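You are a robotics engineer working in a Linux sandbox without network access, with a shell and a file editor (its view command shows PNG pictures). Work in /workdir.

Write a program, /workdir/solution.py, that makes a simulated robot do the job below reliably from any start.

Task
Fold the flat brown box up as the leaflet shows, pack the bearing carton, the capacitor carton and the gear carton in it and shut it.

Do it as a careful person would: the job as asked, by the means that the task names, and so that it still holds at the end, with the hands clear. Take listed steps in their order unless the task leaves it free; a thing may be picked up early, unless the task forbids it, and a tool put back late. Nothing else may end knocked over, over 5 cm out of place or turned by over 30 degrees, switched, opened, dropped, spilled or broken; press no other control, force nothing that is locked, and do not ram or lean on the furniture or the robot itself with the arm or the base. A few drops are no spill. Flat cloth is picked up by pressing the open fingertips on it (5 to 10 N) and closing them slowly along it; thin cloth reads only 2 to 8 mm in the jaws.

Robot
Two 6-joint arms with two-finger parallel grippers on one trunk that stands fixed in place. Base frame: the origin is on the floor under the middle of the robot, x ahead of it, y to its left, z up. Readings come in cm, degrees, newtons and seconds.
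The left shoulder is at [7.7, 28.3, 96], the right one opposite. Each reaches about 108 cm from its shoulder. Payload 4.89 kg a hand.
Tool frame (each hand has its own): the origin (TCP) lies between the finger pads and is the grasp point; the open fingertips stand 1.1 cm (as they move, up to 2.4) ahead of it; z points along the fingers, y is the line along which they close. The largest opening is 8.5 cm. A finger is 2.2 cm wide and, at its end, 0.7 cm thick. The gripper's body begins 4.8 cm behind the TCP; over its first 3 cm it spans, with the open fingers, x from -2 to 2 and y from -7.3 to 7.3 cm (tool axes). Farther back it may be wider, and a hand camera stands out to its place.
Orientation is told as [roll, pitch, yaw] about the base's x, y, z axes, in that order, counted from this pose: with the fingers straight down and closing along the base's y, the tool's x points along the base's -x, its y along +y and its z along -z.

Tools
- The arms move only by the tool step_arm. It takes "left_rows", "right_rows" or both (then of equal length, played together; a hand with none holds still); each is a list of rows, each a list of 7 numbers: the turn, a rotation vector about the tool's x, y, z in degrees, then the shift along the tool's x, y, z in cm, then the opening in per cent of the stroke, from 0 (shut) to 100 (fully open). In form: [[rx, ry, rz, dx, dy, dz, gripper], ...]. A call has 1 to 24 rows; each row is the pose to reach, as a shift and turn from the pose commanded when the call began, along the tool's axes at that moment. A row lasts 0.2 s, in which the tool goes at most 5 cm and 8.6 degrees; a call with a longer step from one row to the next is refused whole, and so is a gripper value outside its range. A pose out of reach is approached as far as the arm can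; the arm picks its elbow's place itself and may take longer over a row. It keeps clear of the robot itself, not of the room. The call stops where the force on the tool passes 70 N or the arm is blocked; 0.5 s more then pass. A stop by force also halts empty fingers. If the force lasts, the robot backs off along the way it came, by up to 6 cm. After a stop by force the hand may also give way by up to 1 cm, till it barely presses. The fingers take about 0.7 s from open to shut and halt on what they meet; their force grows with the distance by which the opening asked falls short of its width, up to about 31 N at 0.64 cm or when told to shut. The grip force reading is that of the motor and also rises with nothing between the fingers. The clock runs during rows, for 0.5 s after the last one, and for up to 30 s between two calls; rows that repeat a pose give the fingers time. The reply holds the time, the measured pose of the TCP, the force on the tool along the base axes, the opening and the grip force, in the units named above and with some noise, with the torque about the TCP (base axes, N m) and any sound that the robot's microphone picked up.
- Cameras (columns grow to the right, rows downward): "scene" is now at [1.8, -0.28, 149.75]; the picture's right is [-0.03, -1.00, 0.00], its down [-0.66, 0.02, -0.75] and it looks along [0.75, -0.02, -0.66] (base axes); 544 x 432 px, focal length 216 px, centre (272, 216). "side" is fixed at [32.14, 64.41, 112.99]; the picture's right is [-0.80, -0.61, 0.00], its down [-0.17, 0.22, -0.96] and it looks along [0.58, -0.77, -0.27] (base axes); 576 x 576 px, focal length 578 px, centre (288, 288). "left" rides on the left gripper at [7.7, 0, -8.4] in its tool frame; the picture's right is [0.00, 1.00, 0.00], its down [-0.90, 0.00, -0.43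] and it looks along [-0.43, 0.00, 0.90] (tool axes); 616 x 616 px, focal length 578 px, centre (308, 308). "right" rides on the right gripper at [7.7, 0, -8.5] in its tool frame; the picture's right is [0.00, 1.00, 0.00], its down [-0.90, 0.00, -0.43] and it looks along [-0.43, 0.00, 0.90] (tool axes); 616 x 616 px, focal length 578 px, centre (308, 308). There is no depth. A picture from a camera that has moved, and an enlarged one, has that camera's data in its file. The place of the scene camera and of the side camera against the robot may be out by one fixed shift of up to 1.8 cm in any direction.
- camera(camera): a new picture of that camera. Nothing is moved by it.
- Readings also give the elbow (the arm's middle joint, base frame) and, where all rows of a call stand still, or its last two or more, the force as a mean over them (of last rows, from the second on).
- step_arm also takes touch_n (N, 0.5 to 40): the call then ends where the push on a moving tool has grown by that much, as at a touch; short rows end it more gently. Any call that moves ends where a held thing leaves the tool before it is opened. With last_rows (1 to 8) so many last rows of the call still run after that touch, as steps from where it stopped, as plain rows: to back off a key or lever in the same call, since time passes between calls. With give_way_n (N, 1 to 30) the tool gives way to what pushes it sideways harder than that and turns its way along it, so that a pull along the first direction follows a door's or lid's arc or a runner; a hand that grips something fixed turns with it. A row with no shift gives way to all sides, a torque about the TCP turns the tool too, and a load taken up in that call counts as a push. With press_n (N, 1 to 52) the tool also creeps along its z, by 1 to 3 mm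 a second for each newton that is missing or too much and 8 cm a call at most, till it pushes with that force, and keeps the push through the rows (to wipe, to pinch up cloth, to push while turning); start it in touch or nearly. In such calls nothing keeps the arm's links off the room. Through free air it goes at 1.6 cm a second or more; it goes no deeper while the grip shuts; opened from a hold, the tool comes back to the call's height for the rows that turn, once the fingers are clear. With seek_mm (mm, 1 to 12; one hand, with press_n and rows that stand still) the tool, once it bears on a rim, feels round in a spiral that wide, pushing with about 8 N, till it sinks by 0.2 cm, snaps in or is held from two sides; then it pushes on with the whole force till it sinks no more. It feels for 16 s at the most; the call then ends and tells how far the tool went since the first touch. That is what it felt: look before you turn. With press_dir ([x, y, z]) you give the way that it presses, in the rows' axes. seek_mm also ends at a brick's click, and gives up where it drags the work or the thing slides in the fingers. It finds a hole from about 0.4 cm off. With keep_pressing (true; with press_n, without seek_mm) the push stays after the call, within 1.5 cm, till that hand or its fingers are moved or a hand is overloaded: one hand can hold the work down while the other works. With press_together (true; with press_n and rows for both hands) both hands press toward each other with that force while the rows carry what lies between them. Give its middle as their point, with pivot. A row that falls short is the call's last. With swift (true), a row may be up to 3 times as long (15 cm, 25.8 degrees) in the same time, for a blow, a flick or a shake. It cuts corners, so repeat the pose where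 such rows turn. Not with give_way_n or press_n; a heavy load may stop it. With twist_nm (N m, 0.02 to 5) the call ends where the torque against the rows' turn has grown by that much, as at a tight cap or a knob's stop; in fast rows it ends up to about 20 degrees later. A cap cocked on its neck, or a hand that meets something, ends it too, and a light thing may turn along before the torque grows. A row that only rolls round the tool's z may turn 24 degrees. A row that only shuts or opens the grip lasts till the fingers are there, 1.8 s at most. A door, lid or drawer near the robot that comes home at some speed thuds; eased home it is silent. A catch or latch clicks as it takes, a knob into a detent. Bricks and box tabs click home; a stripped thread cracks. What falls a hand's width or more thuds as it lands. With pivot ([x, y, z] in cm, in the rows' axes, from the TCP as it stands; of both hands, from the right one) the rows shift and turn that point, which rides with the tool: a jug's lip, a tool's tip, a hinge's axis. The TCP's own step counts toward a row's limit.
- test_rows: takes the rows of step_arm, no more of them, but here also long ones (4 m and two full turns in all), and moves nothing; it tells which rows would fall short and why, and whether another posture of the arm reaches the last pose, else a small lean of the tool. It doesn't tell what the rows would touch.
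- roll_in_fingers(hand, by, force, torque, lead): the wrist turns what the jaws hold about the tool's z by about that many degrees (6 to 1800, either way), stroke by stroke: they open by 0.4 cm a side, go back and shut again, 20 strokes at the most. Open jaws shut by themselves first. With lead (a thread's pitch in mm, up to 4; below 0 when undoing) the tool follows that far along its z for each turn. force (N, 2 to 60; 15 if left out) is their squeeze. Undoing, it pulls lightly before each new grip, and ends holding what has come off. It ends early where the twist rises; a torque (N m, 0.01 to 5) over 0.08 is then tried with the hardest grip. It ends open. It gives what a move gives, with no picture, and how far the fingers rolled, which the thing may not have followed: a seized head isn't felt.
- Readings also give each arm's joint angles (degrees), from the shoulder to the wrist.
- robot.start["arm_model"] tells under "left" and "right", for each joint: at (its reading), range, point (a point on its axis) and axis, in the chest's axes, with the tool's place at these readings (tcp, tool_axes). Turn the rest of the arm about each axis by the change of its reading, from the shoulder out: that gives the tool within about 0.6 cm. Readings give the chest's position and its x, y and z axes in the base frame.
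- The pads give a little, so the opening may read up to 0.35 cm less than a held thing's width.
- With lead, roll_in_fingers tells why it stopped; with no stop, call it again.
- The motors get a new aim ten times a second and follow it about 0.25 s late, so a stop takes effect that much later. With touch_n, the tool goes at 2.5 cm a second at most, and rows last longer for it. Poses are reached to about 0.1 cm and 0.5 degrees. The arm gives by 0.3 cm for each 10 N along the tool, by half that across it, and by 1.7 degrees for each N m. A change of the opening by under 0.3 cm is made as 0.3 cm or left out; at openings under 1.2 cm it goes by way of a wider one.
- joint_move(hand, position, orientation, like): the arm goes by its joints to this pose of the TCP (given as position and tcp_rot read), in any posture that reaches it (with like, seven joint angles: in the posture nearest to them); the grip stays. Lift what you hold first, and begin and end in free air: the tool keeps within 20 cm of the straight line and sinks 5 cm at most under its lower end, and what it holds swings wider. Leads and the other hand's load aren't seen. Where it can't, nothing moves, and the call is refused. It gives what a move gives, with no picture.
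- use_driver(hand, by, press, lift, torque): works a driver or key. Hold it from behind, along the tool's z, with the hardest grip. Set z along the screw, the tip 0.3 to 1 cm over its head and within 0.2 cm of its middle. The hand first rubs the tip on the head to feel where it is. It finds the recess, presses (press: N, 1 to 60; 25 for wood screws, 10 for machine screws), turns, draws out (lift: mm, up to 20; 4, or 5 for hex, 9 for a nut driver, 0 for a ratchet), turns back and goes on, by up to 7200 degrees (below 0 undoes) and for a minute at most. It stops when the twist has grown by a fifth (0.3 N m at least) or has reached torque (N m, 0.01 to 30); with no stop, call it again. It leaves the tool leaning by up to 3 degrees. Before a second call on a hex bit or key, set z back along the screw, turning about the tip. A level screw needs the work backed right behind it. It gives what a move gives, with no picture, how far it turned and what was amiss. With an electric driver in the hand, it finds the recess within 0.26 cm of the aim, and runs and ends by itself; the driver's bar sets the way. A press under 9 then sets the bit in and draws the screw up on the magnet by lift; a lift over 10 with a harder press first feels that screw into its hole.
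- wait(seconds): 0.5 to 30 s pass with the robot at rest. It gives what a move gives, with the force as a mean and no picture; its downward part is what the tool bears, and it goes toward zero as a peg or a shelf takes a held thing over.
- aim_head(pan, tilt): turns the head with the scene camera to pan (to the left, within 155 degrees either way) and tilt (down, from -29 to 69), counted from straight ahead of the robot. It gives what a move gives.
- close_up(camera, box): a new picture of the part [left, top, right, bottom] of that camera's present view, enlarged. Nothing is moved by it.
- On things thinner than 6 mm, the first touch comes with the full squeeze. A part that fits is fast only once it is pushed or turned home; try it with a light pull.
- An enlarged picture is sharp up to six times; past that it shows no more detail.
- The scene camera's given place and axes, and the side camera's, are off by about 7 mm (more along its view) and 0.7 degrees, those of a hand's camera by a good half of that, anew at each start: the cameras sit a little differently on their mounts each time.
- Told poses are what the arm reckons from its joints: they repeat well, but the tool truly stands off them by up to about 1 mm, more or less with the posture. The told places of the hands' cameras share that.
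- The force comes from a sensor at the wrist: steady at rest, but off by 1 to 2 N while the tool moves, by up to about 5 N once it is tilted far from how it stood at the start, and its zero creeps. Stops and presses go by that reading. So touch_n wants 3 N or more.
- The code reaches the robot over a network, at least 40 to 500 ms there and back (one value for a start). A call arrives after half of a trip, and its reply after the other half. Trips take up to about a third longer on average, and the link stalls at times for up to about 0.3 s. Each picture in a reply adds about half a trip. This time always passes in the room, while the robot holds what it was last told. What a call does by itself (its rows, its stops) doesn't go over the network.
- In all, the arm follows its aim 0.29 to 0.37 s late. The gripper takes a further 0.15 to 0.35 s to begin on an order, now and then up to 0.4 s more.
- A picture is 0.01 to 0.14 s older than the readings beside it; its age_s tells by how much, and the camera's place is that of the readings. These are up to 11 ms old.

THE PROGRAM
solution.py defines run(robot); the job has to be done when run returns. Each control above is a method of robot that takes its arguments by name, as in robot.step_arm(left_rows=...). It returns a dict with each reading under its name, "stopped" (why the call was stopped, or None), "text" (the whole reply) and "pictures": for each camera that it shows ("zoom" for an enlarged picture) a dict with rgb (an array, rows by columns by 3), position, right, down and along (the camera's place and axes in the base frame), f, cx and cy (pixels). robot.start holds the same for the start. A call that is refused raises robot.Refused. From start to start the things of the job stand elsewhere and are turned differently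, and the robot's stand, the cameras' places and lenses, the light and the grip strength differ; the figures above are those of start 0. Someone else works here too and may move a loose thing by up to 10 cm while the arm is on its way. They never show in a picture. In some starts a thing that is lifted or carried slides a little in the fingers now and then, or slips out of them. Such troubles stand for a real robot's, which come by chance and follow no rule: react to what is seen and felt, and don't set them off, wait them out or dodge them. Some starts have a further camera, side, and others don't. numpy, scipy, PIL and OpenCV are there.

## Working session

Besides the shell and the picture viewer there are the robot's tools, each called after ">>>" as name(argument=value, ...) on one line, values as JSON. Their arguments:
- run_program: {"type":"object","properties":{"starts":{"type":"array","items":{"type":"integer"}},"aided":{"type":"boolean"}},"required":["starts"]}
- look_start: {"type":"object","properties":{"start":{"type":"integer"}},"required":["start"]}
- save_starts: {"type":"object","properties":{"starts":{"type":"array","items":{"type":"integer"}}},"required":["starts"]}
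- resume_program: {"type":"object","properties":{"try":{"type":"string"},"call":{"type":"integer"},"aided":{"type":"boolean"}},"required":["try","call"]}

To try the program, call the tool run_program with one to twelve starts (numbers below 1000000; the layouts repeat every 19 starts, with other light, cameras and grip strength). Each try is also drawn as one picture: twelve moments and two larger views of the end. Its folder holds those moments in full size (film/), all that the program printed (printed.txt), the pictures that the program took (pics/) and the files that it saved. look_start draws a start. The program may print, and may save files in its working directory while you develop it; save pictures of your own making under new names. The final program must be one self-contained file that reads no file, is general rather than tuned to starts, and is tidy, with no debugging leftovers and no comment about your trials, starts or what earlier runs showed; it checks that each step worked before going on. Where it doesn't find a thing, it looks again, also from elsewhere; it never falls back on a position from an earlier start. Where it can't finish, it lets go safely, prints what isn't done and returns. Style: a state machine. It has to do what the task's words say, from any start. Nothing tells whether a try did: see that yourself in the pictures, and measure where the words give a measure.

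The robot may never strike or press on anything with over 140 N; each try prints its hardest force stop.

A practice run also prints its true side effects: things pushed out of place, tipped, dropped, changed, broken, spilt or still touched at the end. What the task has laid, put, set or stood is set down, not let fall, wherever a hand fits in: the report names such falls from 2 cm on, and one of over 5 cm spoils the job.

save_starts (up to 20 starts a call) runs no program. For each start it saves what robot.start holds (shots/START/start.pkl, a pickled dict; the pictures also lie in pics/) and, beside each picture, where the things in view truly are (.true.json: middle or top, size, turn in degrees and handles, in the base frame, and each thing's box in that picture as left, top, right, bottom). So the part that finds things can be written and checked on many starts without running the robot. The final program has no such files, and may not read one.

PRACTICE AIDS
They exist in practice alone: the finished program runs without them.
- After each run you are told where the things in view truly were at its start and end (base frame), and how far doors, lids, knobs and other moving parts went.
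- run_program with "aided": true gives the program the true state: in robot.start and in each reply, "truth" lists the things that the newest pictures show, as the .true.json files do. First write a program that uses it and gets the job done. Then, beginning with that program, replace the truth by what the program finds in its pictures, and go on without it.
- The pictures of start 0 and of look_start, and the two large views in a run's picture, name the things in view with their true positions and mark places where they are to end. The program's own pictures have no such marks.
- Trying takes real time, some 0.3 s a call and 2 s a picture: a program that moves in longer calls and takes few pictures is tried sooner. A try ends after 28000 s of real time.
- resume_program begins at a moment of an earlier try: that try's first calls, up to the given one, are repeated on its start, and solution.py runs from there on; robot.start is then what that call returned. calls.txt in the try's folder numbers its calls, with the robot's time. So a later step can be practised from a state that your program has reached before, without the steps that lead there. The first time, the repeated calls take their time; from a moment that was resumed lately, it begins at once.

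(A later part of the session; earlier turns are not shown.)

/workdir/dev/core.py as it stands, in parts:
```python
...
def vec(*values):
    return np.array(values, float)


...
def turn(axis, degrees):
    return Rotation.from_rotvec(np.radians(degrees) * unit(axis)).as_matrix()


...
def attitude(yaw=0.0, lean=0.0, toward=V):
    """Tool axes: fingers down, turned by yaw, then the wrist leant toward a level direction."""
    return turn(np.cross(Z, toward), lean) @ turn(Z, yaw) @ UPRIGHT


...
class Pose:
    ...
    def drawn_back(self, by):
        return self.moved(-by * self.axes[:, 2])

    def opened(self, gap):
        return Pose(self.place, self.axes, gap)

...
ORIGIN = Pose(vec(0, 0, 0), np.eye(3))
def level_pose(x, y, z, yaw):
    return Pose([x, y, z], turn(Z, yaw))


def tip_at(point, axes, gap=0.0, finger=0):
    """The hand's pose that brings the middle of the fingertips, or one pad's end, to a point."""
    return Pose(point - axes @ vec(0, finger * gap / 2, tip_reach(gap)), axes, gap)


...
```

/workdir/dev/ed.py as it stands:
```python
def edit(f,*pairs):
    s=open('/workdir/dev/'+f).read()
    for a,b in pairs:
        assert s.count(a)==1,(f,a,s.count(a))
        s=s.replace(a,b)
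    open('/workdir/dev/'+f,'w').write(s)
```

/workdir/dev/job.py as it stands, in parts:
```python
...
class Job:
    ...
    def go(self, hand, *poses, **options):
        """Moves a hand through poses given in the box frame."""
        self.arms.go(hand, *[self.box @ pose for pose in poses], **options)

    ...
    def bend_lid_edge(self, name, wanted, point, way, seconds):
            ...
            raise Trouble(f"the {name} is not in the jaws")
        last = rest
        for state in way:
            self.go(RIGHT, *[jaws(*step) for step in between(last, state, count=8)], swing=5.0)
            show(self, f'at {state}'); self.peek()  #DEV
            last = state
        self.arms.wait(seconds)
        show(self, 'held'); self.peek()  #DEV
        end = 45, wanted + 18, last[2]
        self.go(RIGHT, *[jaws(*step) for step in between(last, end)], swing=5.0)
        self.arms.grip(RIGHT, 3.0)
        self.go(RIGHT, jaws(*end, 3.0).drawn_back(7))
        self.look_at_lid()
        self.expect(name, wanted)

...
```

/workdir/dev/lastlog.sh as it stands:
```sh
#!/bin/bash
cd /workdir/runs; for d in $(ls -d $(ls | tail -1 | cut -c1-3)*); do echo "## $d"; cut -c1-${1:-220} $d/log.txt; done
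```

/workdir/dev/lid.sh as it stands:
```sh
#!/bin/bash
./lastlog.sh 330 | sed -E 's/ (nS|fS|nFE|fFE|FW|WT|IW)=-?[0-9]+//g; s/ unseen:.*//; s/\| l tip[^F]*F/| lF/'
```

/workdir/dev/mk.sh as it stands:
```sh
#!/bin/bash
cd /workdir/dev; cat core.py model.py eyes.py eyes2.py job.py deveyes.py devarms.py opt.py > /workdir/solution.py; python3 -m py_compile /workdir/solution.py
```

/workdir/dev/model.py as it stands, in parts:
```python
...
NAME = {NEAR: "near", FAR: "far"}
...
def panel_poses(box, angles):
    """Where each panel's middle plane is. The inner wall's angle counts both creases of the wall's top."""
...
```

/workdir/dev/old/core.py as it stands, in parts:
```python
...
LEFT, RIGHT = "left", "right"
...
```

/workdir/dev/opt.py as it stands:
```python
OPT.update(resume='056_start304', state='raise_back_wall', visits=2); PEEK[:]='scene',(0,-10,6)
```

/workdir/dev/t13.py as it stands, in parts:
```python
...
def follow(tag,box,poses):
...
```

```bash
cd /workdir/dev && sed -n 268,385p job.py; cat t13.py t14.py
```

```text
        if gap is None:
            raise Trouble("the blank is not between the hands")
        goal = level_pose(min(self.bench_edge + 10, WORK_PLACE[0]), WORK_PLACE[1], self.box.place[2], 0)
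        self.arms.fly({hand: [pose @ beside(hand, gap, level[hand]) for pose in self.box.toward(goal, 16)] for hand in HANDS})
        self.box = goal
        show(self, 'carried')  #DEV
        self.arms.fly({hand: [goal @ beside(hand, 0.9, height) for height in (level[hand], 10)] for hand in HANDS}, pace=2.5)
        self.look(LEFT)
        off = goal.inverse() @ self.box
        if abs(off.place[0]) > 1.2 or abs(off.place[1]) > 2 or abs(off.yaw) > 3:
            raise Trouble("the blank slipped on the way")
        return "fold_sides"

    def fold_sides(self):
        for word in NAME.values():
            self.fold_flat_panel(LEFT, f"{word} side", "floor", 81, 153, 25, pry_v=1.0, sweep_v=1.0)
        return "fold_front_ears"

    def fold_front_ears(self):
        self.hold("floor")
        for side, word in NAME.items():
            if self.angles[f"{word} front ear"] < 78:
                self.swing_ear(LEFT, side, "front", UPRIGHT)
                self.square_side(side)
                self.look(LEFT, 3 * side, 5)
                self.expect(f"{word} front ear", 78)
        return "raise_front_wall"

    def raise_front_wall(self):
        """Pries the inner wall off the bench and sweeps it over the front wall, to break in their creases."""
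        self.hold("floor")
        if self.angles["inner wall"] + self.angles["front wall"] < 11:
            self.pry_up(LEFT, "inner wall", Crease(vec(0, 13.3, HALF), 4.9, V), squeeze=0.65, angle=65)
            self.look(LEFT, 0, 13)
            self.expect("inner wall", 11)
        self.unsure |= {"front wall", "inner wall"}
        states = (0, 16), (4, 45), (18, 72), (55, 75), (88, 80), (90, 105)
        way = [inner_crease(wall, roll).pushing(wall + roll) for wall, roll in [states[0], *between(*states, count=4)]]
        self.travel(LEFT, way[0].moved(1.3 * V))
        self.go(LEFT, *way, *way[-1:] * 5, pace=0.9)
        self.go(LEFT, *way[:-14:-1], way[-13].moved(3 * V + 5 * Z), pace=1.5)
        self.look(LEFT, 0, 10)
        self.expect("front wall", 30)
        return "lock_front_wall"

    def roll_inner_wall(self):
        """Rolls the inner wall over the ears with the left jaws.

        The inner finger slides toward the crease as it pushes, which keeps the tabs clear of the floor.
        """
        def wide(v, z):
            return tip_at(vec(-5, v, z), attitude(0, 55, V), STROKE, finger=1)

        def jaws(roll):
            inner = inner_crease(90, roll).back(90 + roll, np.interp(roll, [57, 90, 180], [2.5, 3.8, 2.5]))
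            outer = vec(0, np.interp(roll, [130, 180], [7.95, 8.2]), min(3.6, inner[2]))
            span = inner - outer
            lean = np.degrees(np.arctan2(span[2], -span[1]))
            return tip_at(outer - 5 * U, attitude(0, lean, V), np.linalg.norm(span), finger=1)

        self.travel(LEFT, wide(16.6, 4.6))
        self.go(LEFT, wide(12.5, 1.7), wide(10.3, 1.9), wide(7.95, 3.6), pace=0.9)
        way = [self.box @ jaws(roll) for roll in steps(57, 180, 6)]
        while way and (stopped := self.arms.move({LEFT: way}, pace=0.5)):
            if "held thing" not in stopped:
                raise Trouble(f"the inner wall does not roll over ({stopped})")
            way = way[1 + np.argmin([np.linalg.norm(pose.tip - self.arms.measured(LEFT).tip) for pose in way]):]
        if self.arms.grip(LEFT, 0) > 1.2:  # the tabs are caught on the floor: rocking the jaws draws them up
            show(self, 'jammed'); self.peek()  #DEV
            rocked, level = (tip_at(vec(-5, 7.7, z), attitude(0, lean, V)) for z, lean in ((2.4, 20), (3.0, 0)))
            self.go(LEFT, rocked, rocked, level, pace=0.5, swing=4.0)
        show(self, 'rolled'); self.peek()  #DEV
        if not 0.7 < self.arms.grip(LEFT, 0.62) < 1.2:
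            raise Trouble("the front wall is not in the jaws")

    def press_tabs_home(self):
        """Presses on the wall's top while the left jaws stroke it downward, harder each time till the tabs click."""
        self.held_at = None
        axes = attitude(90, 42, -V)
        wall = (self.box.inverse() @ self.arms.measured(LEFT)).place[1]
        self.travel(RIGHT, tip_at(vec(5.5, 0, 8), axes), height=8)
        self.go(RIGHT, tip_at(vec(5.5, wall - 0.4, 6.3) - 1.1 * axes[:, 0], axes), pace=0.5, touch_n=8)
        if not self.feel(RIGHT, -1.8 * Z, force=4, pace=0.2):
            raise Trouble("the front wall is not under the right hand")
        for force in (26, 38, 46, 52):
            self.arms.press(RIGHT, force)
            show(self, 'pressed'); self.peek()  #DEV
            self.go(LEFT, self.at(LEFT).moved(-0.45 * Z), pace=0.1)
            show(self, 'slid'); self.peek()  #DEV
            if self.arms.heard_click and force > 30:
                break
        off = self.at(RIGHT).moved(5 * Z)
        self.arms.fly({RIGHT: [self.box @ off, self.box @ off.moved(3 * Z - 16 * V)]}, pace=2.5)
        self.arms.grip(LEFT, 3.0)

    def lock_front_wall(self):
        self.hold("floor")
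        self.unsure |= {"front wall", "inner wall"}
        self.roll_inner_wall()
        self.press_tabs_home()
        self.locked |= self.arms.heard_click
        self.angles.update({"front wall": 90, "inner wall": 180})
        self.look(LEFT, 0, 4)
        self.peek()  #DEV
        self.expect("front wall", 84)
        self.expect("inner wall", 168, 195)
        if not self.locked:
            self.locked = True  # the wall stands by itself; if it does so once more, the tabs went in unheard
            raise Trouble("the tabs have not clicked into their slots")
        return "fold_back_ears"

    def fold_back_ears(self):
        self.hold("front wall")
        axes = attitude(0, 10, -V)
        for side, word in reversed(NAME.items()):
            if self.angles[f"{word} back ear"] < 78:
                self.swing_ear(RIGHT, side, "back", axes)
                self.look(RIGHT, 2 * side, -8, axes)
import sys,os
sys.argv=sys.argv[:1]
exec(open('/workdir/dev/evalrun.py').read().split("if __name__")[0])
src=open('/workdir/dev/job.py').read(); exec(src[:src.index('class Job')])
S=pickle.load(open('/workdir/shots/500/start.pkl','rb'))
class R: pass
r=R(); r.start=S; A=Arms(r)
print(A.model[RIGHT]['range'])
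def jaws_on(name, angles, point, heading, gap=0.0):
    return panel_poses(ORIGIN, angles)[name] @ tip_at(point, turn(Z, heading) @ attitude(0, 90, -V)).opened(gap)
def follow(tag,box,poses):
    A.reading=dict(S); 
    ql=A.posture(LEFT,box@on_front_wall()); L=A.balls(LEFT,ql,0)
    last=A.measured(RIGHT); out=[]
    for p in poses:
        p=box@p
        for k in last.toward(p,8):
            q=A.posture(RIGHT,k)
            if q is not None: A.reading[RIGHT+'_joint angles']=q
        last=p
        if q is None: out.append('   X'); continue
        B=A.balls(RIGHT,q,0)
        d=(np.linalg.norm(B[:,None,:3]-L[:,:3],axis=2)-B[:,None,3]-L[:,3]).min()
        j=A.chain(RIGHT,q)[0]
        low=(B[14:,2]-B[14:,3]).min()-76
        out.append(f"   {q.round()} L{d:.0f} low{low:.0f} wrist{j[5].round()} {j[4].round()}")
    print(tag); print('\n'.join(out))
for x in (53,72.3):
    box=level_pose(x,16.5,76,0)
    axes=attitude(0,45,-U)
    follow(f'hook {x}',box,[tip_at(panel_poses(ORIGIN,{'back wall':w})['near wing']@vec(-12.25,-20,-HALF)-axes@vec(-1.1,.65,-1.4),axes) for w in (0,50,97)])
    for side,word in NAME.items():
        n=f'{word} wing'
        follow(f'{n} {x}',box,[jaws_on(n,{'back wall':48,n:a},vec(side*(8.2+r0),-23.8,0),side*s) for a,s,r0 in ((0,0,2.7),(80,0,2.7),(100,35,2.5),(115,65,2.2),(147,65,2.2))])
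    follow(f'flap {x}',box,[jaws_on('flap',{'back wall':w,'flap':a},vec(0,-29.8,0),0) for w,a in ((48,0),(35,55),(20,110),(35,110))])
exec(open('/workdir/dev/t13.py').read().split("for x in (53")[0])
box=level_pose(72.8,16.5,76,0); n='near wing'
for wall in (40,30,20,10):
  for sl in (45,55,65):
    follow(f'{wall} {sl}',box,[jaws_on(n,{'back wall':wall,n:a},vec(-(8.2+r0),-23.8,0),-s) for a,s,r0 in ((80,0,2.7),(147,sl,2.2))])
```

```bash
cd /workdir/dev && cat devarms.py; ./lid.sh
```

```text
np.set_printoptions(precision=2, suppress=True, linewidth=200)
def _note(self, plans, options):
    r = self.reading
    extra = [l for l in r['text'].split('\n') if not l.startswith(('clock', 'left_', 'right_', 'chest', 'head', 'left joints', 'right joints'))]
    if r['stopped'] and 'as was asked' in r['stopped']:
        extra = [l for l in extra if 'as was asked' not in l]
    if extra: print('   NOTE', r['clock'], [l[:260] for l in extra])
Arms.note = _note
def show(job, tag, hands=(LEFT, RIGHT)):
    a = job.arms; inv = job.box.inverse()
    print(f"{tag} t={a.reading['clock']}", *[f"| {h[0]} tip{inv @ a.measured(h).tip} e{inv.axes @ (a.measured(h).place - a.aim[h].place)} F{inv.axes @ vec(*a.reading.get(h + '_mean force', a.reading[h + '_wrist_force']))} g{a.reading[h + '_finger_gap']}" for h in hands])
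CAMS = {}
SHORT = {'right side': 'nS', 'left side': 'fS', 'right front ear': 'nFE', 'left front ear': 'fFE', 'right back ear': 'nBE', 'left back ear': 'fBE', 'front wall': 'FW', 'wall top': 'WT', 'inner wall': 'IW', 'back wall': 'BW', 'lid': 'LID', 'lid flap': 'FLAP', 'right lid wing': 'nW', 'left lid wing': 'fW'}
def truth(r):
    return {t['name'].replace('flat brown box ', ''): t for t in r.get('truth', [])}
def snap(job, cam, where=(0, 0, 2), half=15, tag=''):
    robot = job.arms.robot
    if cam in (LEFT, RIGHT):
        r = robot.camera(camera=cam)
    else:
        if cam == 'scene': CAMS[cam] = dict(job.eyes.overview.rec['cam'], rgb=job.eyes.overview.colour)
        if cam not in CAMS:
            CAMS[cam] = (robot.start if cam in robot.start.get('pictures', {}) else robot.camera(camera=cam))['pictures'][cam]
        c = CAMS[cam]
        d = job.box @ vec(*where) - c['position']; z = d @ c['along']
        x = c['cx'] + c['f'] * (d @ c['right']) / z; y = c['cy'] + c['f'] * (d @ c['down']) / z; h = c['f'] * half / z
        H, W = c['rgb'].shape[:2]
        r = robot.close_up(camera=cam, box=[int(max(0, x - h)), int(max(0, y - h * H / W)), int(min(W, x + h)), int(min(H, y + h * H / W))])
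    T = truth(r)
    o = ' '.join(f"{s}={T[n]['now']:.0f}" for n, s in SHORT.items() if n in T and abs(T[n]['now']) > 0.5)
    o += ' unseen:' + ','.join(s for n, s in SHORT.items() if n not in T)
    if 'flat brown box' in T:
        t = T['flat brown box']; o = f"box{job.box.inverse() @ vec(*t['centre'])} yaw {(t['yaw'] + 360) % 360 - 180} tilt {t['tilt']} " + o
    if T: print('     >', tag, o, *[f"{n[:4]}{job.box.inverse() @ vec(*T[n]['centre'])} {(T[n]['yaw'] + 180) % 180 - 90:.0f} t{T[n].get('tilt')}" for n in T if n.endswith(' carton') and STATE[0].endswith(('carton', 'carton_in', 'lid'))])
    return T
PIV = {'right side': (-8.65, 0), 'left side': (8.65, 0), 'front wall': (0, 8.15), 'back wall': (0, -8.15), 'flat brown box': (0, 0)}
def true_box(T):
    t = T['flat brown box']; c = vec(*t['centre']); yaws = [np.radians(t['yaw'] - 180)]; w = [1 / .005]
    for n, p in PIV.items():
        if n in T and 'pivot' in T[n]:
            d = vec(*T[n]['pivot']) - c
            yaws.append(np.arctan2(d[1], d[0]) - np.arctan2(p[1], p[0])); w.append(8.4 / .04)
            a = T[n]['axis']; ref = {'right side': 90, 'left side': -90, 'front wall': 0, 'back wall': 180}[n]
            yaws.append(np.arctan2(a[1], a[0]) - np.radians(ref)); w.append(1 / .003)
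    w = np.array(w) ** 2
    yaw = np.degrees(np.angle((w * np.exp(1j * np.array(yaws))).sum()))
    return Pose([c[0], c[1], 76.0], turn(Z, yaw))
PEEK = [False]
def _peek(self, tag=''):
    if PEEK[0]: snap(self, 'side' if PEEK[0] == 'side' else 'scene', where=PEEK[1] if len(PEEK) > 1 else (0, 0, 2), half=16, tag=tag)
Job.peek = _peek
STATE = ['']
SAVED = []
OPT = dict(resume=None, state=None, held=None, stop=None, visits=99)
JOBKEYS = ('box', 'angles', 'unsure', 'last_worked', 'worked', 'locked', 'held_at', 'carrier', 'carton_in_hand', 'cartons', 'waiting', 'bench_edge')
def plain(x):
    if isinstance(x, Pose): return ('POSE', x.place.copy(), x.axes.copy(), x.gap)
    if isinstance(x, Carton): return ('CARTON', plain(x.pose), x.size)
    if isinstance(x, (list, np.ndarray)): return x.copy()
    if isinstance(x, dict): return {k: plain(v) for k, v in x.items()}
    if isinstance(x, set): return set(x)
    return x
def posed(x):
    if isinstance(x, tuple) and len(x) == 4 and isinstance(x[0], str) and x[0] == 'POSE': return Pose(*x[1:])
    if isinstance(x, tuple) and len(x) == 3 and isinstance(x[0], str) and x[0] == 'CARTON': return Carton(posed(x[1]), x[2])
    if isinstance(x, dict): return {k: posed(v) for k, v in x.items()}
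    return x
def dev_state(job, state, troubled):
    STATE[0] = state; print('==', 'recover' if troubled else state, job.arms.reading['clock'])
    SAVED.append(dict(state=state, clock=job.arms.reading['clock'], job=plain({k: getattr(job, k, None) for k in JOBKEYS}), aim=plain(job.arms.aim),
                      eyes=plain({k: v for k, v in vars(job.eyes).items() if k in ('mounts', 'tints')})))
    pickle.dump(dict(states=SAVED, model=job.arms.model), open('states.pkl', 'wb'))
    return state == OPT['stop'] or len(SAVED) > OPT['visits']
def dev_prepare(robot):
    if 'arm_model' not in robot.start:
        robot.start['arm_model'] = pickle.load(open('/workdir/runs/029_start5/looks.pkl', 'rb'))['model']
def dev_start(job, state):
    if OPT['resume']:
        clock = job.arms.reading['clock']
        S = min(pickle.load(open(f"/workdir/runs/{OPT['resume']}/states.pkl", 'rb'))['states'], key=lambda s: abs(s['clock'] - clock))
        print('resumed', S['state'], S['clock'], clock)
        vars(job).update(posed(S['job'])); vars(job.eyes).update(posed(S['eyes'])); job.arms.aim = posed(S['aim'])
        job.eyes.overview = job.eyes.view('scene')
        job.worked = job.worked or {n for n, a in job.angles.items() if abs(a) > 5}
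        return job, OPT['state'] or S['state']
    if OPT['state']:
        T = {}
        for cam in ('scene', 'side', LEFT, RIGHT):
            try: T.update(truth(job.arms.robot.camera(camera=cam)))
            except job.arms.robot.Refused: pass
        job.box = true_box(T); job.angles = true_angles(T, job.angles); job.held_at = OPT['held']
        job.peek('resumed')
        return job, OPT['state']
    return job, state
_print = print
_LOG = []
def print(*a, **k):
    if not _LOG: _LOG.append(open('log.txt', 'w', buffering=1))
    _print(*a, **k, file=_LOG[0])
    if a and isinstance(a[0], str) and a[0].startswith(('Trouble', 'Not done', 'The box')): _print(*a, **k)
## 067_start304
resumed fold_lid_edges 418.5 419.3
== raise_back_wall 419.3
beside t=438.0 | lF[-7.    0.68 29.7 ] g0.0 | r tip[-14.7  -20.82  -2.34] e[ 0.   -0.14 -0.06] F[-1.3 -1.2 -0.5] g0.0
     >  box[-0.02 -0.04  0.05] yaw 0.0 tilt 0 nBE=93 fBE=92
under t=440.6 | lF[-6.4   0.58 29.7 ] g0.0 | r tip[-12.16 -20.75  -2.33] e[ 0.04 -0.08 -0.05] F[-1.9  -1.51 -0.5 ] g0.0
     >  box[-0.02 -0.04  0.05] yaw 0.0 tilt 0 nBE=93 fBE=92
raised t=473.9 | lF[-3.2   0.63 28.8 ] g0.0 | r tip[-12.08  -7.62   9.98] e[ 0.12 -0.09 -0.17] F[-1.19 -3.3  -0.2 ] g0.0
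     >  box[ 0.08 -0.04  0.05] yaw 0.0 tilt 0 nBE=93 fBE=92 BW=91 nW=6
     look#0 [73.23 15.96 76.05] 0.2 err[ 0.03 -0.04  0.05] 0.15 q0.33 0.37 bw=42/42 lid=1  3.1s
== fold_lid_edges 481.8
around t=494.0 | lF[-2.2  -0.49 30.6 ] g0.0 | r tip[-11.18 -19.99  10.77] e[ 0.02 -0.07 -0.14] F[-3.8  -1.19  2.4 ] g3.48
     >  box[0.07 0.04 0.05] yaw 0.0 tilt 0 nBE=93 fBE=92 BW=42 nW=1
at (35, 92, 0) t=501.9 | lF[-1.3 -0.4 30.1] g0.0 | r tip[ -8.05 -19.28  11.74] e[ 0.05 -0.05 -0.11] F[-5.01 -1.88  3.2 ] g0.33
     >  box[0.07 0.04 0.05] yaw 0.0 tilt 0 nBE=93 fBE=92 nW=92
at (30, 105, -68) t=506.5 | lF[-2.1  -1.29 30.7 ] g0.0 | r tip[ -7.6  -21.36  10.11] e[ 0.1   0.09 -0.11] F[ 3.52  4.79 -0.2 ] g0.37
     >  box[0.07 0.04 0.05] yaw 0.0 tilt 0 fBE=92 LID=1 nW=102
at (30, 108, -60) t=509.6 | lF[-2.3  -0.39 30.4 ] g0.0 | r tip[ -7.53 -21.43  10.16] e[ 0.07 -0.09 -0.03] F[ 3.1  -0.31  0.3 ] g0.37
     >  box[0.07 0.04 0.05] yaw 0.0 tilt 0 fBE=92 LID=-6 nW=106
at (25, 145, -60) t=512.5 | lF[-3.9  -1.19 31.6 ] g0.0 | r tip[ -6.52 -22.41   8.27] e[ 0.08  0.05 -0.07] F[4.42 5.68 0.7 ] g0.37
     >  box[-0.03 -0.06  0.05] yaw -1.0 tilt 0 fBE=92 LID=-2 nW=143
held t=538.8 | lF[-3.86 -2.15 31.03] g0.0 | r tip[ -6.62 -22.39   8.2 ] e[-0.02  0.07 -0.14] F[1.34 5.   0.94] g0.33
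     >  box[-0.03 -0.06  0.05] yaw -1.0 tilt 0 fBE=92 nW=144
     look#1 [73.31 15.89 76.05] -0.2 err[ 0.01 -0.01  0.05] 0.30 q0.33 0.39 bw=36/37 lid=2 nwg=89  4.1s
around t=561.6 | lF[ 0.01 -2.   29.8 ] g0.0 | r tip[ 11.13 -20.91   9.58] e[-0.07 -0.02 -0.16] F[-4.29 -1.62  1.9 ] g3.48
     >  box[-0.01  0.01  0.05] yaw 0.0 tilt 0 nBE=92 fBE=92 BW=37
at (35, 92, 0) t=569.5 | lF[ 0.01 -1.9  29.3 ] g0.0 | r tip[  8.11 -19.18  11.75] e[ 0.01 -0.07 -0.19] F[-6.49 -1.63  2.8 ] g0.33
     >  box[-0.01  0.01  0.05] yaw 0.0 tilt 0 nBE=92 fBE=92 fW=91
at (30, 105, 68) t=574.1 | lF[ 1.41 -2.39 29.2 ] g0.0 | r tip[  7.66 -21.22  10.17] e[-0.04  0.13 -0.16] F[-2.52  4.29 -2.4 ] g0.37
     >  box[0.09 0.01 0.05] yaw 0.0 tilt 0 nBE=92 fBE=92 LID=1 fW=102
at (30, 108, 60) t=577.1 | lF[ 1.71 -1.89 29.5 ] g0.0 | r tip[  7.54 -21.34  10.11] e[-0.04 -0.09 -0.18] F[-2.7  -0.51 -1.3 ] g0.37
     >  box[0.09 0.01 0.05] yaw 0.0 tilt 0 fBE=92 LID=-5 fW=106
at (25, 145, 60) t=580.1 | lF[ 3.61 -2.39 29.5 ] g0.0 | r tip[  6.38 -22.27   8.32] e[-0.22  0.11 -0.14] F[-6.41  2.98 -1.4 ] g0.41
     >  box[0.09 0.01 0.05] yaw 1.0 tilt 0 fBE=92 LID=-2 fW=143
held t=606.4 | lF[ 3.54 -3.3  29.23] g0.0 | r tip[  6.46 -22.27   8.33] e[-0.14  0.1  -0.14] F[-4.05  3.61 -1.39] g0.33
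     >  box[0.09 0.01 0.05] yaw 1.0 tilt 0 fBE=92 LID=-1 fW=145
   NOTE 615.2 ['right hand out of reach, approached as far as the arm can: row 1 (row 1: joint 3 at its end (1 is at the shoulder); short by 0.2 cm and 4.0 degrees)']
     look#2 [73.27 15.82 76.05] 0.4 err[-0.03 -0.08  0.05] 0.27 q0.33 0.37 bw=36/38 lid=2 fwg=86/86  4.5s
around t=631.5 | lF[-0.01 -1.8  30.1 ] g0.0 | r tip[ -0.03 -25.38  13.39] e[-0.03  0.01 -0.02] F[-4.01 -1.38  1.6 ] g3.48
     >  box[0.03 0.08 0.05] yaw 0.0 tilt 0 nBE=92 fBE=92 BW=38
at (20, 110, 0) t=639.4 | lF[-0.41 -2.3  30.2 ] g0.0 | r tip[  0.02 -25.74   8.66] e[0.03 0.12 0.09] F[ 1.33  4.49 -1.4 ] g0.33
     >  box[0.03 0.08 0.05] yaw 0.0 tilt 0 nBE=92 fBE=92 FLAP=109
held t=641.2 | lF[ 0.15 -2.13 29.95] g0.0 | r tip[  0.04 -25.73   8.66] e[0.04 0.13 0.09] F[ 1.86  5.25 -1.34] g0.33
     >  box[0.03 0.08 0.05] yaw 0.0 tilt 0 nBE=92 fBE=92 FLAP=109
     look#3 [73.31 15.84 76.05] 0.4 err[ 0.01 -0.06  0.05] 0.39 q0.34 0.35 bw=34/36 lid=2 flap=62/60  4.8s
== find_carton 659.7
```

```bash
cd /workdir/dev && cat > t15.py <<'E'
exec(open('/workdir/dev/t13.py').read().split("for x in (53")[0])
def jaws(name,point,wall,angle,heading,gap=0.0):
    panel = panel_poses(ORIGIN, {"back wall": wall, name: angle})[name]
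    return panel @ tip_at(point, turn(Z, heading) @ attitude(0, 90, -V)).drawn_back(-1.2).opened(gap)
for x,y in ((53,16.5),(73.5,16),(73.5,18.5)):
  box=level_pose(x,y,76,0)
  for side,word in NAME.items():
    n=f'{word} wing'; P=vec(11.2*side,-25.2,0)
    for wall,h in ((45,60),(38,60),(42,35),(42,0)):
        follow(f'{x} {y} {n} {wall} {h}',box,[jaws(n,P,42,0,0),jaws(n,P,35,92,0),jaws(n,P,30,105,68*side),jaws(n,P,25,145,60*side),jaws(n,P,wall,94,60*side),jaws(n,P,wall,94,h*side).drawn_back(7)][0 if (wall,h)==(45,60) else 4:])
E
python3 t15.py
```

```text
[[-170.0, 170.0], [-95.0, 112.0], [0.0, 0.0], [2.0, 164.0], [-66.0, 273.0], [-170.0, 170.0], [-175.0, 175.0]]
53 16.5 near wing 45 60
   [  8.  13.   0. 138. 161.  43.  12.] L29 low13 wrist[ 32. -25. 103.] [ 34. -37. 103.]
   [  6.  18.   0. 136. 161.  35. 102.] L28 low13 wrist[ 35. -26. 102.] [ 36. -38. 102.]
   [ 29.  23.   0.  99. 107.  90. 125.] L20 low13 wrist[ 43.  -6. 114.] [ 49. -18. 114.]
   [ 15.  36.   0.  88.  81.  65. 122.] L25 low13 wrist[ 58. -14. 109.] [ 61. -27. 109.]
   [ 37.  22.   0.  96. 106. 100. 130.] L17 low13 wrist[ 39.  -1. 117.] [ 46. -11. 117.]
   [ 38.  21.   0.  87.  96. 100. 131.] L19 low13 wrist[ 39.   1. 124.] [ 47.  -9. 124.]
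53 16.5 near wing 38 60
   [ 33.  19.   0. 103. 115.  95. 125.] L20 low13 wrist[ 38.  -5. 115.] [ 45. -16. 115.]
   [ 34.  16.   0.  96. 105.  95. 126.] L22 low13 wrist[ 39.  -4. 122.] [ 46. -15. 122.]
53 16.5 near wing 42 35
   [ 35.  21.   0.  99. 110.  98. 128.] L19 low13 wrist[ 38.  -3. 116.] [ 46. -13. 116.]
   [ 24.   7.   0. 110. 120.  77. 117.] L29 low13 wrist[ 37. -14. 121.] [ 42. -25. 121.]
53 16.5 near wing 42 0
   [ 35.  21.   0.  99. 110.  98. 128.] L19 low13 wrist[ 38.  -3. 116.] [ 46. -13. 116.]
   [  3.   3.   0. 132. 139.  42.  99.] L33 low13 wrist[ 35. -27. 111.] [ 36. -40. 111.]
53 16.5 far wing 45 60
   [  5.  32.   0. 104. 142.  42.   8.] L29 low13 wrist[ 54. -24. 103.] [ 55. -37. 103.]
   [  4.  31.   0. 111. 147.  35. -85.] L28 low10 wrist[ 51. -25. 102.] [ 52. -38. 102.]
   [ 27.  28.   0.  99. 136. 103. -70.] L26 low13 wrist[ 46.  -6. 110.] [ 51. -18. 110.]
   [ 23.  34.   0. 126. 209.  93. -95.] L29 low12 wrist[ 35. -15.  94.] [ 40. -27.  94.]
   [ 30.  34.   0.  79. 109. 105. -61.] L23 low13 wrist[ 51.  -0. 116.] [ 57. -11. 116.]
   [ 32.  32.   0.  72.  99. 105. -60.] L24 low13 wrist[ 51.   1. 122.] [ 57.  -9. 122.]
53 16.5 far wing 38 60
   [ 27.  31.   0.  86. 117.  99. -65.] L25 low13 wrist[ 51.  -4. 114.] [ 56. -16. 114.]
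   [ 28.  28.   0.  81. 108.  99. -64.] L27 low13 wrist[ 50.  -3. 121.] [ 56. -15. 121.]
53 16.5 far wing 42 35
   [ 29.  33.   0.  82. 112. 102. -63.] L24 low13 wrist[ 51.  -2. 115.] [ 57. -13. 115.]
   [ 19.  21.   0.  92. 120.  78. -74.] L30 low13 wrist[ 50. -13. 120.] [ 54. -25. 120.]
53 16.5 far wing 42 0
   [ 29.  33.   0.  82. 112. 102. -63.] L24 low13 wrist[ 51.  -2. 115.] [ 57. -13. 115.]
   [  2.  21.   0. 108. 132.  42. -91.] L33 low13 wrist[ 51. -27. 111.] [ 52. -39. 111.]
73.5 16 near wing 45 60
   [  5.  30.   0. 108. 144.  42.   7.] L29 low13 wrist[ 52. -25. 104.] [ 53. -37. 104.]
   [  3.  34.   0. 103. 142.  35.  98.] L28 low13 wrist[ 55. -26. 102.] [ 56. -38. 102.]
   [ 21.  43.   0.  65.  93.  92. 118.] L20 low13 wrist[ 63.  -6. 114.] [ 68. -18. 114.]
   [ 11.  63.   0.  36.  55.  68. 119.] L25 low13 wrist[ 79. -14. 109.] [ 81. -27. 109.]
   [ 27.  41.   0.  65.  97. 102. 121.] L17 low13 wrist[ 58.  -0. 116.] [ 64. -11. 116.]
   [ 28.  42.   0.  55.  86. 101. 122.] L19 low13 wrist[ 59.   2. 123.] [ 65. -10. 123.]
73.5 16 near wing 38 60
   [ 24.  38.   0.  73. 105.  96. 116.] L20 low13 wrist[ 58.  -4. 115.] [ 63. -16. 115.]
   [ 24.  37.   0.  65.  95.  96. 117.] L22 low13 wrist[ 58.  -3. 122.] [ 64. -15. 122.]
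73.5 16 near wing 42 35
   [ 26.  40.   0.  69. 100.  99. 119.] L18 low13 wrist[ 58.  -2. 116.] [ 64. -13. 116.]
   [ 16.  28.   0.  80. 110.  77. 110.] L29 low13 wrist[ 57. -13. 121.] [ 61. -25. 121.]
73.5 16 near wing 42 0
   [ 26.  40.   0.  69. 100.  99. 119.] L18 low13 wrist[ 58.  -2. 116.] [ 64. -13. 116.]
   [  2.  26.   0. 101. 128.  42.  97.] L33 low13 wrist[ 56. -27. 111.] [ 56. -40. 111.]
73.5 16 far wing 45 60
   [  4.  54.   0.  62. 120.  42.   5.] L29 low13 wrist[ 75. -24. 104.] [ 76. -37. 104.]
   [  3.  51.   0.  71. 126.  35. -87.] L28 low10 wrist[ 72. -26. 102.] [ 72. -38. 102.]
   [ 20.  49.   0.  63. 122. 101. -77.] L26 low13 wrist[ 66.  -6. 110.] [ 70. -18. 110.]
   [  15.   46.    0.   97.  191.   87. -101.] L29 low12 wrist[ 55. -15.  94.] [ 58. -27.  94.]
   [ 23.  61.   0.  31.  89. 105. -69.] L23 low13 wrist[ 71.   0. 115.] [ 76. -11. 115.]
   [ 24.  65.   0.  13.  75. 105. -68.] L24 low13 wrist[ 70.   2. 122.] [ 76.  -9. 122.]
73.5 16 far wing 38 60
   [ 20.  56.   0.  43.  99.  99. -72.] L25 low13 wrist[ 71.  -4. 114.] [ 75. -16. 114.]
   [ 21.  55.   0.  34.  90.  99. -71.] L27 low13 wrist[ 70.  -3. 121.] [ 75. -15. 121.]
73.5 16 far wing 42 35
   [ 22.  58.   0.  37.  94. 102. -70.] L24 low13 wrist[ 71.  -1. 115.] [ 75. -13. 115.]
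   [ 14.  46.   0.  51. 103.  78. -79.] L30 low13 wrist[ 70. -12. 120.] [ 73. -25. 120.]
73.5 16 far wing 42 0
   [ 22.  58.   0.  37.  94. 102. -70.] L24 low13 wrist[ 71.  -1. 115.] [ 75. -13. 115.]
   [  1.  44.   0.  69. 114.  42. -92.] L33 low13 wrist[ 71. -27. 111.] [ 72. -40. 111.]
73.5 18.5 near wing 45 60
   [  7.  32.   0. 106. 146.  43.  11.] L29 low13 wrist[ 52. -22. 103.] [ 54. -35. 103.]
   [  6.  36.   0. 102. 146.  35. 102.] L28 low13 wrist[ 56. -24. 102.] [ 57. -36. 102.]
   [ 23.  45.   0.  62.  92.  91. 119.] L20 low13 wrist[ 63.  -4. 114.] [ 68. -15. 114.]
   [ 13.  65.   0.  32.  54.  67. 120.] L25 low13 wrist[ 79. -12. 109.] [ 81. -25. 109.]
   [ 29.  44.   0.  61.  95. 101. 122.] L17 low13 wrist[ 58.   2. 117.] [ 65.  -9. 117.]
   [ 30.  44.   0.  50.  84. 101. 123.] L19 low13 wrist[ 59.   4. 123.] [ 65.  -7. 123.]
73.5 18.5 near wing 38 60
   [ 26.  40.   0.  70. 103.  96. 118.] L20 low13 wrist[ 58.  -2. 115.] [ 64. -14. 115.]
   [ 26.  39.   0.  62.  94.  96. 119.] L22 low13 wrist[ 59.  -1. 122.] [ 64. -13. 122.]
73.5 18.5 near wing 42 35
   [ 28.  42.   0.  65.  98.  99. 121.] L18 low13 wrist[ 58.   0. 116.] [ 64. -11. 116.]
   [ 18.  30.   0.  78. 110.  77. 112.] L29 low13 wrist[ 57. -11. 121.] [ 61. -23. 121.]
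73.5 18.5 near wing 42 0
   [ 28.  42.   0.  65.  98.  99. 121.] L18 low13 wrist[ 58.   0. 116.] [ 64. -11. 116.]
   [  4.  27.   0. 100. 131.  42. 100.] L33 low13 wrist[ 56. -25. 111.] [ 56. -38. 111.]
73.5 18.5 far wing 45 60
   [  5.  55.   0.  60. 121.  42.   8.] L29 low13 wrist[ 75. -22. 103.] [ 76. -35. 103.]
   [  4.  52.   0.  70. 128.  35. -84.] L28 low10 wrist[ 72. -23. 102.] [ 73. -36. 102.]
   [ 22.  51.   0.  59. 120. 102. -76.] L26 low13 wrist[ 66.  -4. 110.] [ 70. -15. 110.]
   [ 17.  47.   0.  94. 190.  89. -99.] L29 low12 wrist[ 55. -13.  94.] [ 59. -25.  94.]
   [ 25.  65.   0.  23.  85. 105. -67.] L23 low13 wrist[ 71.   3. 115.] [ 76.  -9. 115.]
   X
73.5 18.5 far wing 38 60
   [ 22.  58.   0.  38.  97.  99. -70.] L26 low13 wrist[ 71.  -1. 114.] [ 75. -13. 114.]
   [ 23.  58.   0.  28.  86.  99. -70.] L27 low13 wrist[ 70.  -1. 121.] [ 75. -12. 121.]
73.5 18.5 far wing 42 35
   [ 24.  62.   0.  31.  91. 102. -69.] L24 low13 wrist[ 71.   1. 115.] [ 76. -11. 115.]
   [ 15.  48.   0.  48. 102.  78. -77.] L30 low13 wrist[ 71. -10. 120.] [ 74. -23. 120.]
73.5 18.5 far wing 42 0
   [ 24.  62.   0.  31.  91. 102. -69.] L24 low13 wrist[ 71.   1. 115.] [ 76. -11. 115.]
   [  3.  45.   0.  67. 116.  42. -89.] L33 low13 wrist[ 72. -25. 111.] [ 72. -38. 111.]
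```

```bash
cd /workdir/dev && python3 - <<'E'
from ed import edit
edit('job.py',
("end = 45, wanted + 18, last[2]","end = 40, wanted + 18, last[2]"),
("self.go(RIGHT, jaws(*end, 3.0).drawn_back(7))","self.go(RIGHT, jaws(*end, 3.0).drawn_back(6.5))"))
E
echo "OPT.update(resume='056_start304', state='raise_back_wall'); PEEK[:]='scene',(0,-6,6)" > opt.py && ./mk.sh && python3 callat.py 056_start304 fold_lid_edges; python3 callat.py 056_start309 fold_lid_edges; cat callat.py
```

```text
056_start304 fold_lid_edges 418.5 ['153 418.5 s step_arm', '154 418.8 s close_up', '155 419.3 s camera']
056_start309 fold_lid_edges 432.9 ['152 432.9 s step_arm', '153 433.3 s close_up', '154 433.9 s camera']
import sys,re
run,state=sys.argv[1:3]
t=float([l.split()[2] for l in open(f'/workdir/runs/{run}/log.txt') if l.startswith('== '+state)][int(sys.argv[3]) if len(sys.argv)>3 else 0])
print(run,state,t,[l.strip() for l in open(f'/workdir/runs/{run}/calls.txt') if re.match(r'\d+ [\d.]+ s',l) and t-0.3<float(l.split()[1])<t+1.2])
```

>>> resume_program(try="056_start304", call=155, aided=true)

```text
start 304: the program ran to its end; ended at 883 s after 178 calls; force stops 0; side effects: none; picture: runs/068_start304/film.png
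truly, at the start (base frame, cm): flat brown box middle [81.0, 0.3, 76.1], turned 161.0 degrees; bearing carton middle [100.8, 11.0, 77.2], turned -95.0 degrees; flat brown box inside top [81.0, 0.1, 76.3], turned 161.0 degrees; capacitor carton middle [99.9, 1.7, 77.3], turned -103.0 degrees; gear carton middle [97.9, -7.9, 77.1], turned -91.0 degrees; flat brown box right front ear middle [74.0, 14.0, 76.1], turned to -0.0 degrees (shut 90.0, open 0.0); flat brown box inner wall middle [86.2, 15.4, 76.1], turned to 0.0 degrees (shut 90.0, open 0.0); flat brown box wall top middle [85.3, 12.9, 76.1], turned to -0.0 degrees (shut 90.0, open 0.0); flat brown box front wall middle [84.4, 10.3, 76.1], turned to -0.0 degrees (shut 90.0, open 0.0); flat brown box right side middle [70.5, 3.9, 76.1], turned to 0.0 degrees (shut 90.0, open 0.0); test block lid middle [97.3, 35.0, 79.0], turned to -0.0 degrees (shut 0.0, open 100.0); flat brown box right lid wing middle [64.7, -16.3, 76.1], turned to 0.0 degrees (shut 90.0, open 0.0); quick-connect test block middle [98.0, 35.0, 78.1], turned -90.0 degrees; flat brown box lid flap middle [71.2, -28.3, 76.1], turned to 0.0 degrees (shut 90.0, open 0.0); flat brown box left front ear middle [95.0, 6.9, 76.1], turned to -0.0 degrees (shut 90.0, open 0.0); flat brown box lid middle [74.3, -19.2, 76.1], turned to 0.0 degrees (shut 90.0, open 0.0)
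truly, at the end (base frame, cm): flat brown box middle [73.2, 15.7, 76.1], turned -180.0 degrees; bearing carton middle [68.4, 15.3, 77.5], turned -89.0 degrees; flat brown box inside top [73.2, 15.5, 76.3], turned -180.0 degrees; capacitor carton middle [73.3, 15.4, 77.6], turned -90.0 degrees; gear carton middle [78.3, 15.5, 77.4], turned -90.0 degrees; flat brown box wall top middle [73.2, 23.6, 80.9], turned to 90.7 degrees (shut 90.0, open 0.0); flat brown box right front ear middle [67.4, 23.5, 78.6], turned to 89.6 degrees (shut 90.0, open 0.0); flat brown box front wall middle [73.2, 23.9, 78.6], turned to 89.4 degrees (shut 90.0, open 0.0); flat brown box lid flap middle [73.2, 22.7, 78.9], turned to 86.8 degrees (shut 90.0, open 0.0); flat brown box inner wall middle [73.2, 23.2, 78.6], turned to 88.5 degrees (shut 90.0, open 0.0); flat brown box lid middle [73.2, 15.0, 80.9], turned to 92.8 degrees (shut 90.0, open 0.0); flat brown box right lid wing middle [64.9, 15.2, 79.1], turned to 87.7 degrees (shut 90.0, open 0.0); flat brown box right side middle [64.5, 15.7, 78.6], turned to 89.4 degrees (shut 90.0, open 0.0); flat brown box left lid wing middle [81.5, 15.3, 79.1], turned to 87.7 degrees (shut 90.0, open 0.0); flat brown box left side middle [81.9, 15.7, 78.6], turned to 89.4 degrees (shut 90.0, open 0.0); test block lid middle [97.3, 35.0, 79.0], turned to -0.0 degrees (shut 0.0, open 100.0)
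truly, parts that move: flat brown box right front ear turns from 90 (shut) to 0 (open) degrees: -0 at the start, -0 to 90.8 on the way, 89.6 at the end; flat brown box inner wall turns from 90 (shut) to 0 (open) degrees: 0 at the start, 0 to 88.5 on the way, 88.5 at the end; flat brown box wall top turns from 90 (shut) to 0 (open) degrees: -0 at the start, -0 to 91.7 on the way, 90.7 at the end; flat brown box front wall turns from 90 (shut) to 0 (open) degrees: -0 at the start, -0 to 90.6 on the way, 89.4 at the end; flat brown box right side turns from 90 (shut) to 0 (open) degrees: 0 at the start, 0 to 89.5 on the way, 89.4 at the end; test block lid turns from 0 (shut) to 100 (open) degrees: -0 at the start, -0 to -0 on the way, -0 at the end; flat brown box right lid wing turns from 90 (shut) to 0 (open) degrees: 0 at the start, -0.2 to 144.4 on the way, 87.7 at the end; flat brown box lid flap turns from 90 (shut) to 0 (open) degrees: 0 at the start, 0 to 109.3 on the way, 86.8 at the end
The box is folded, packed and shut.
```

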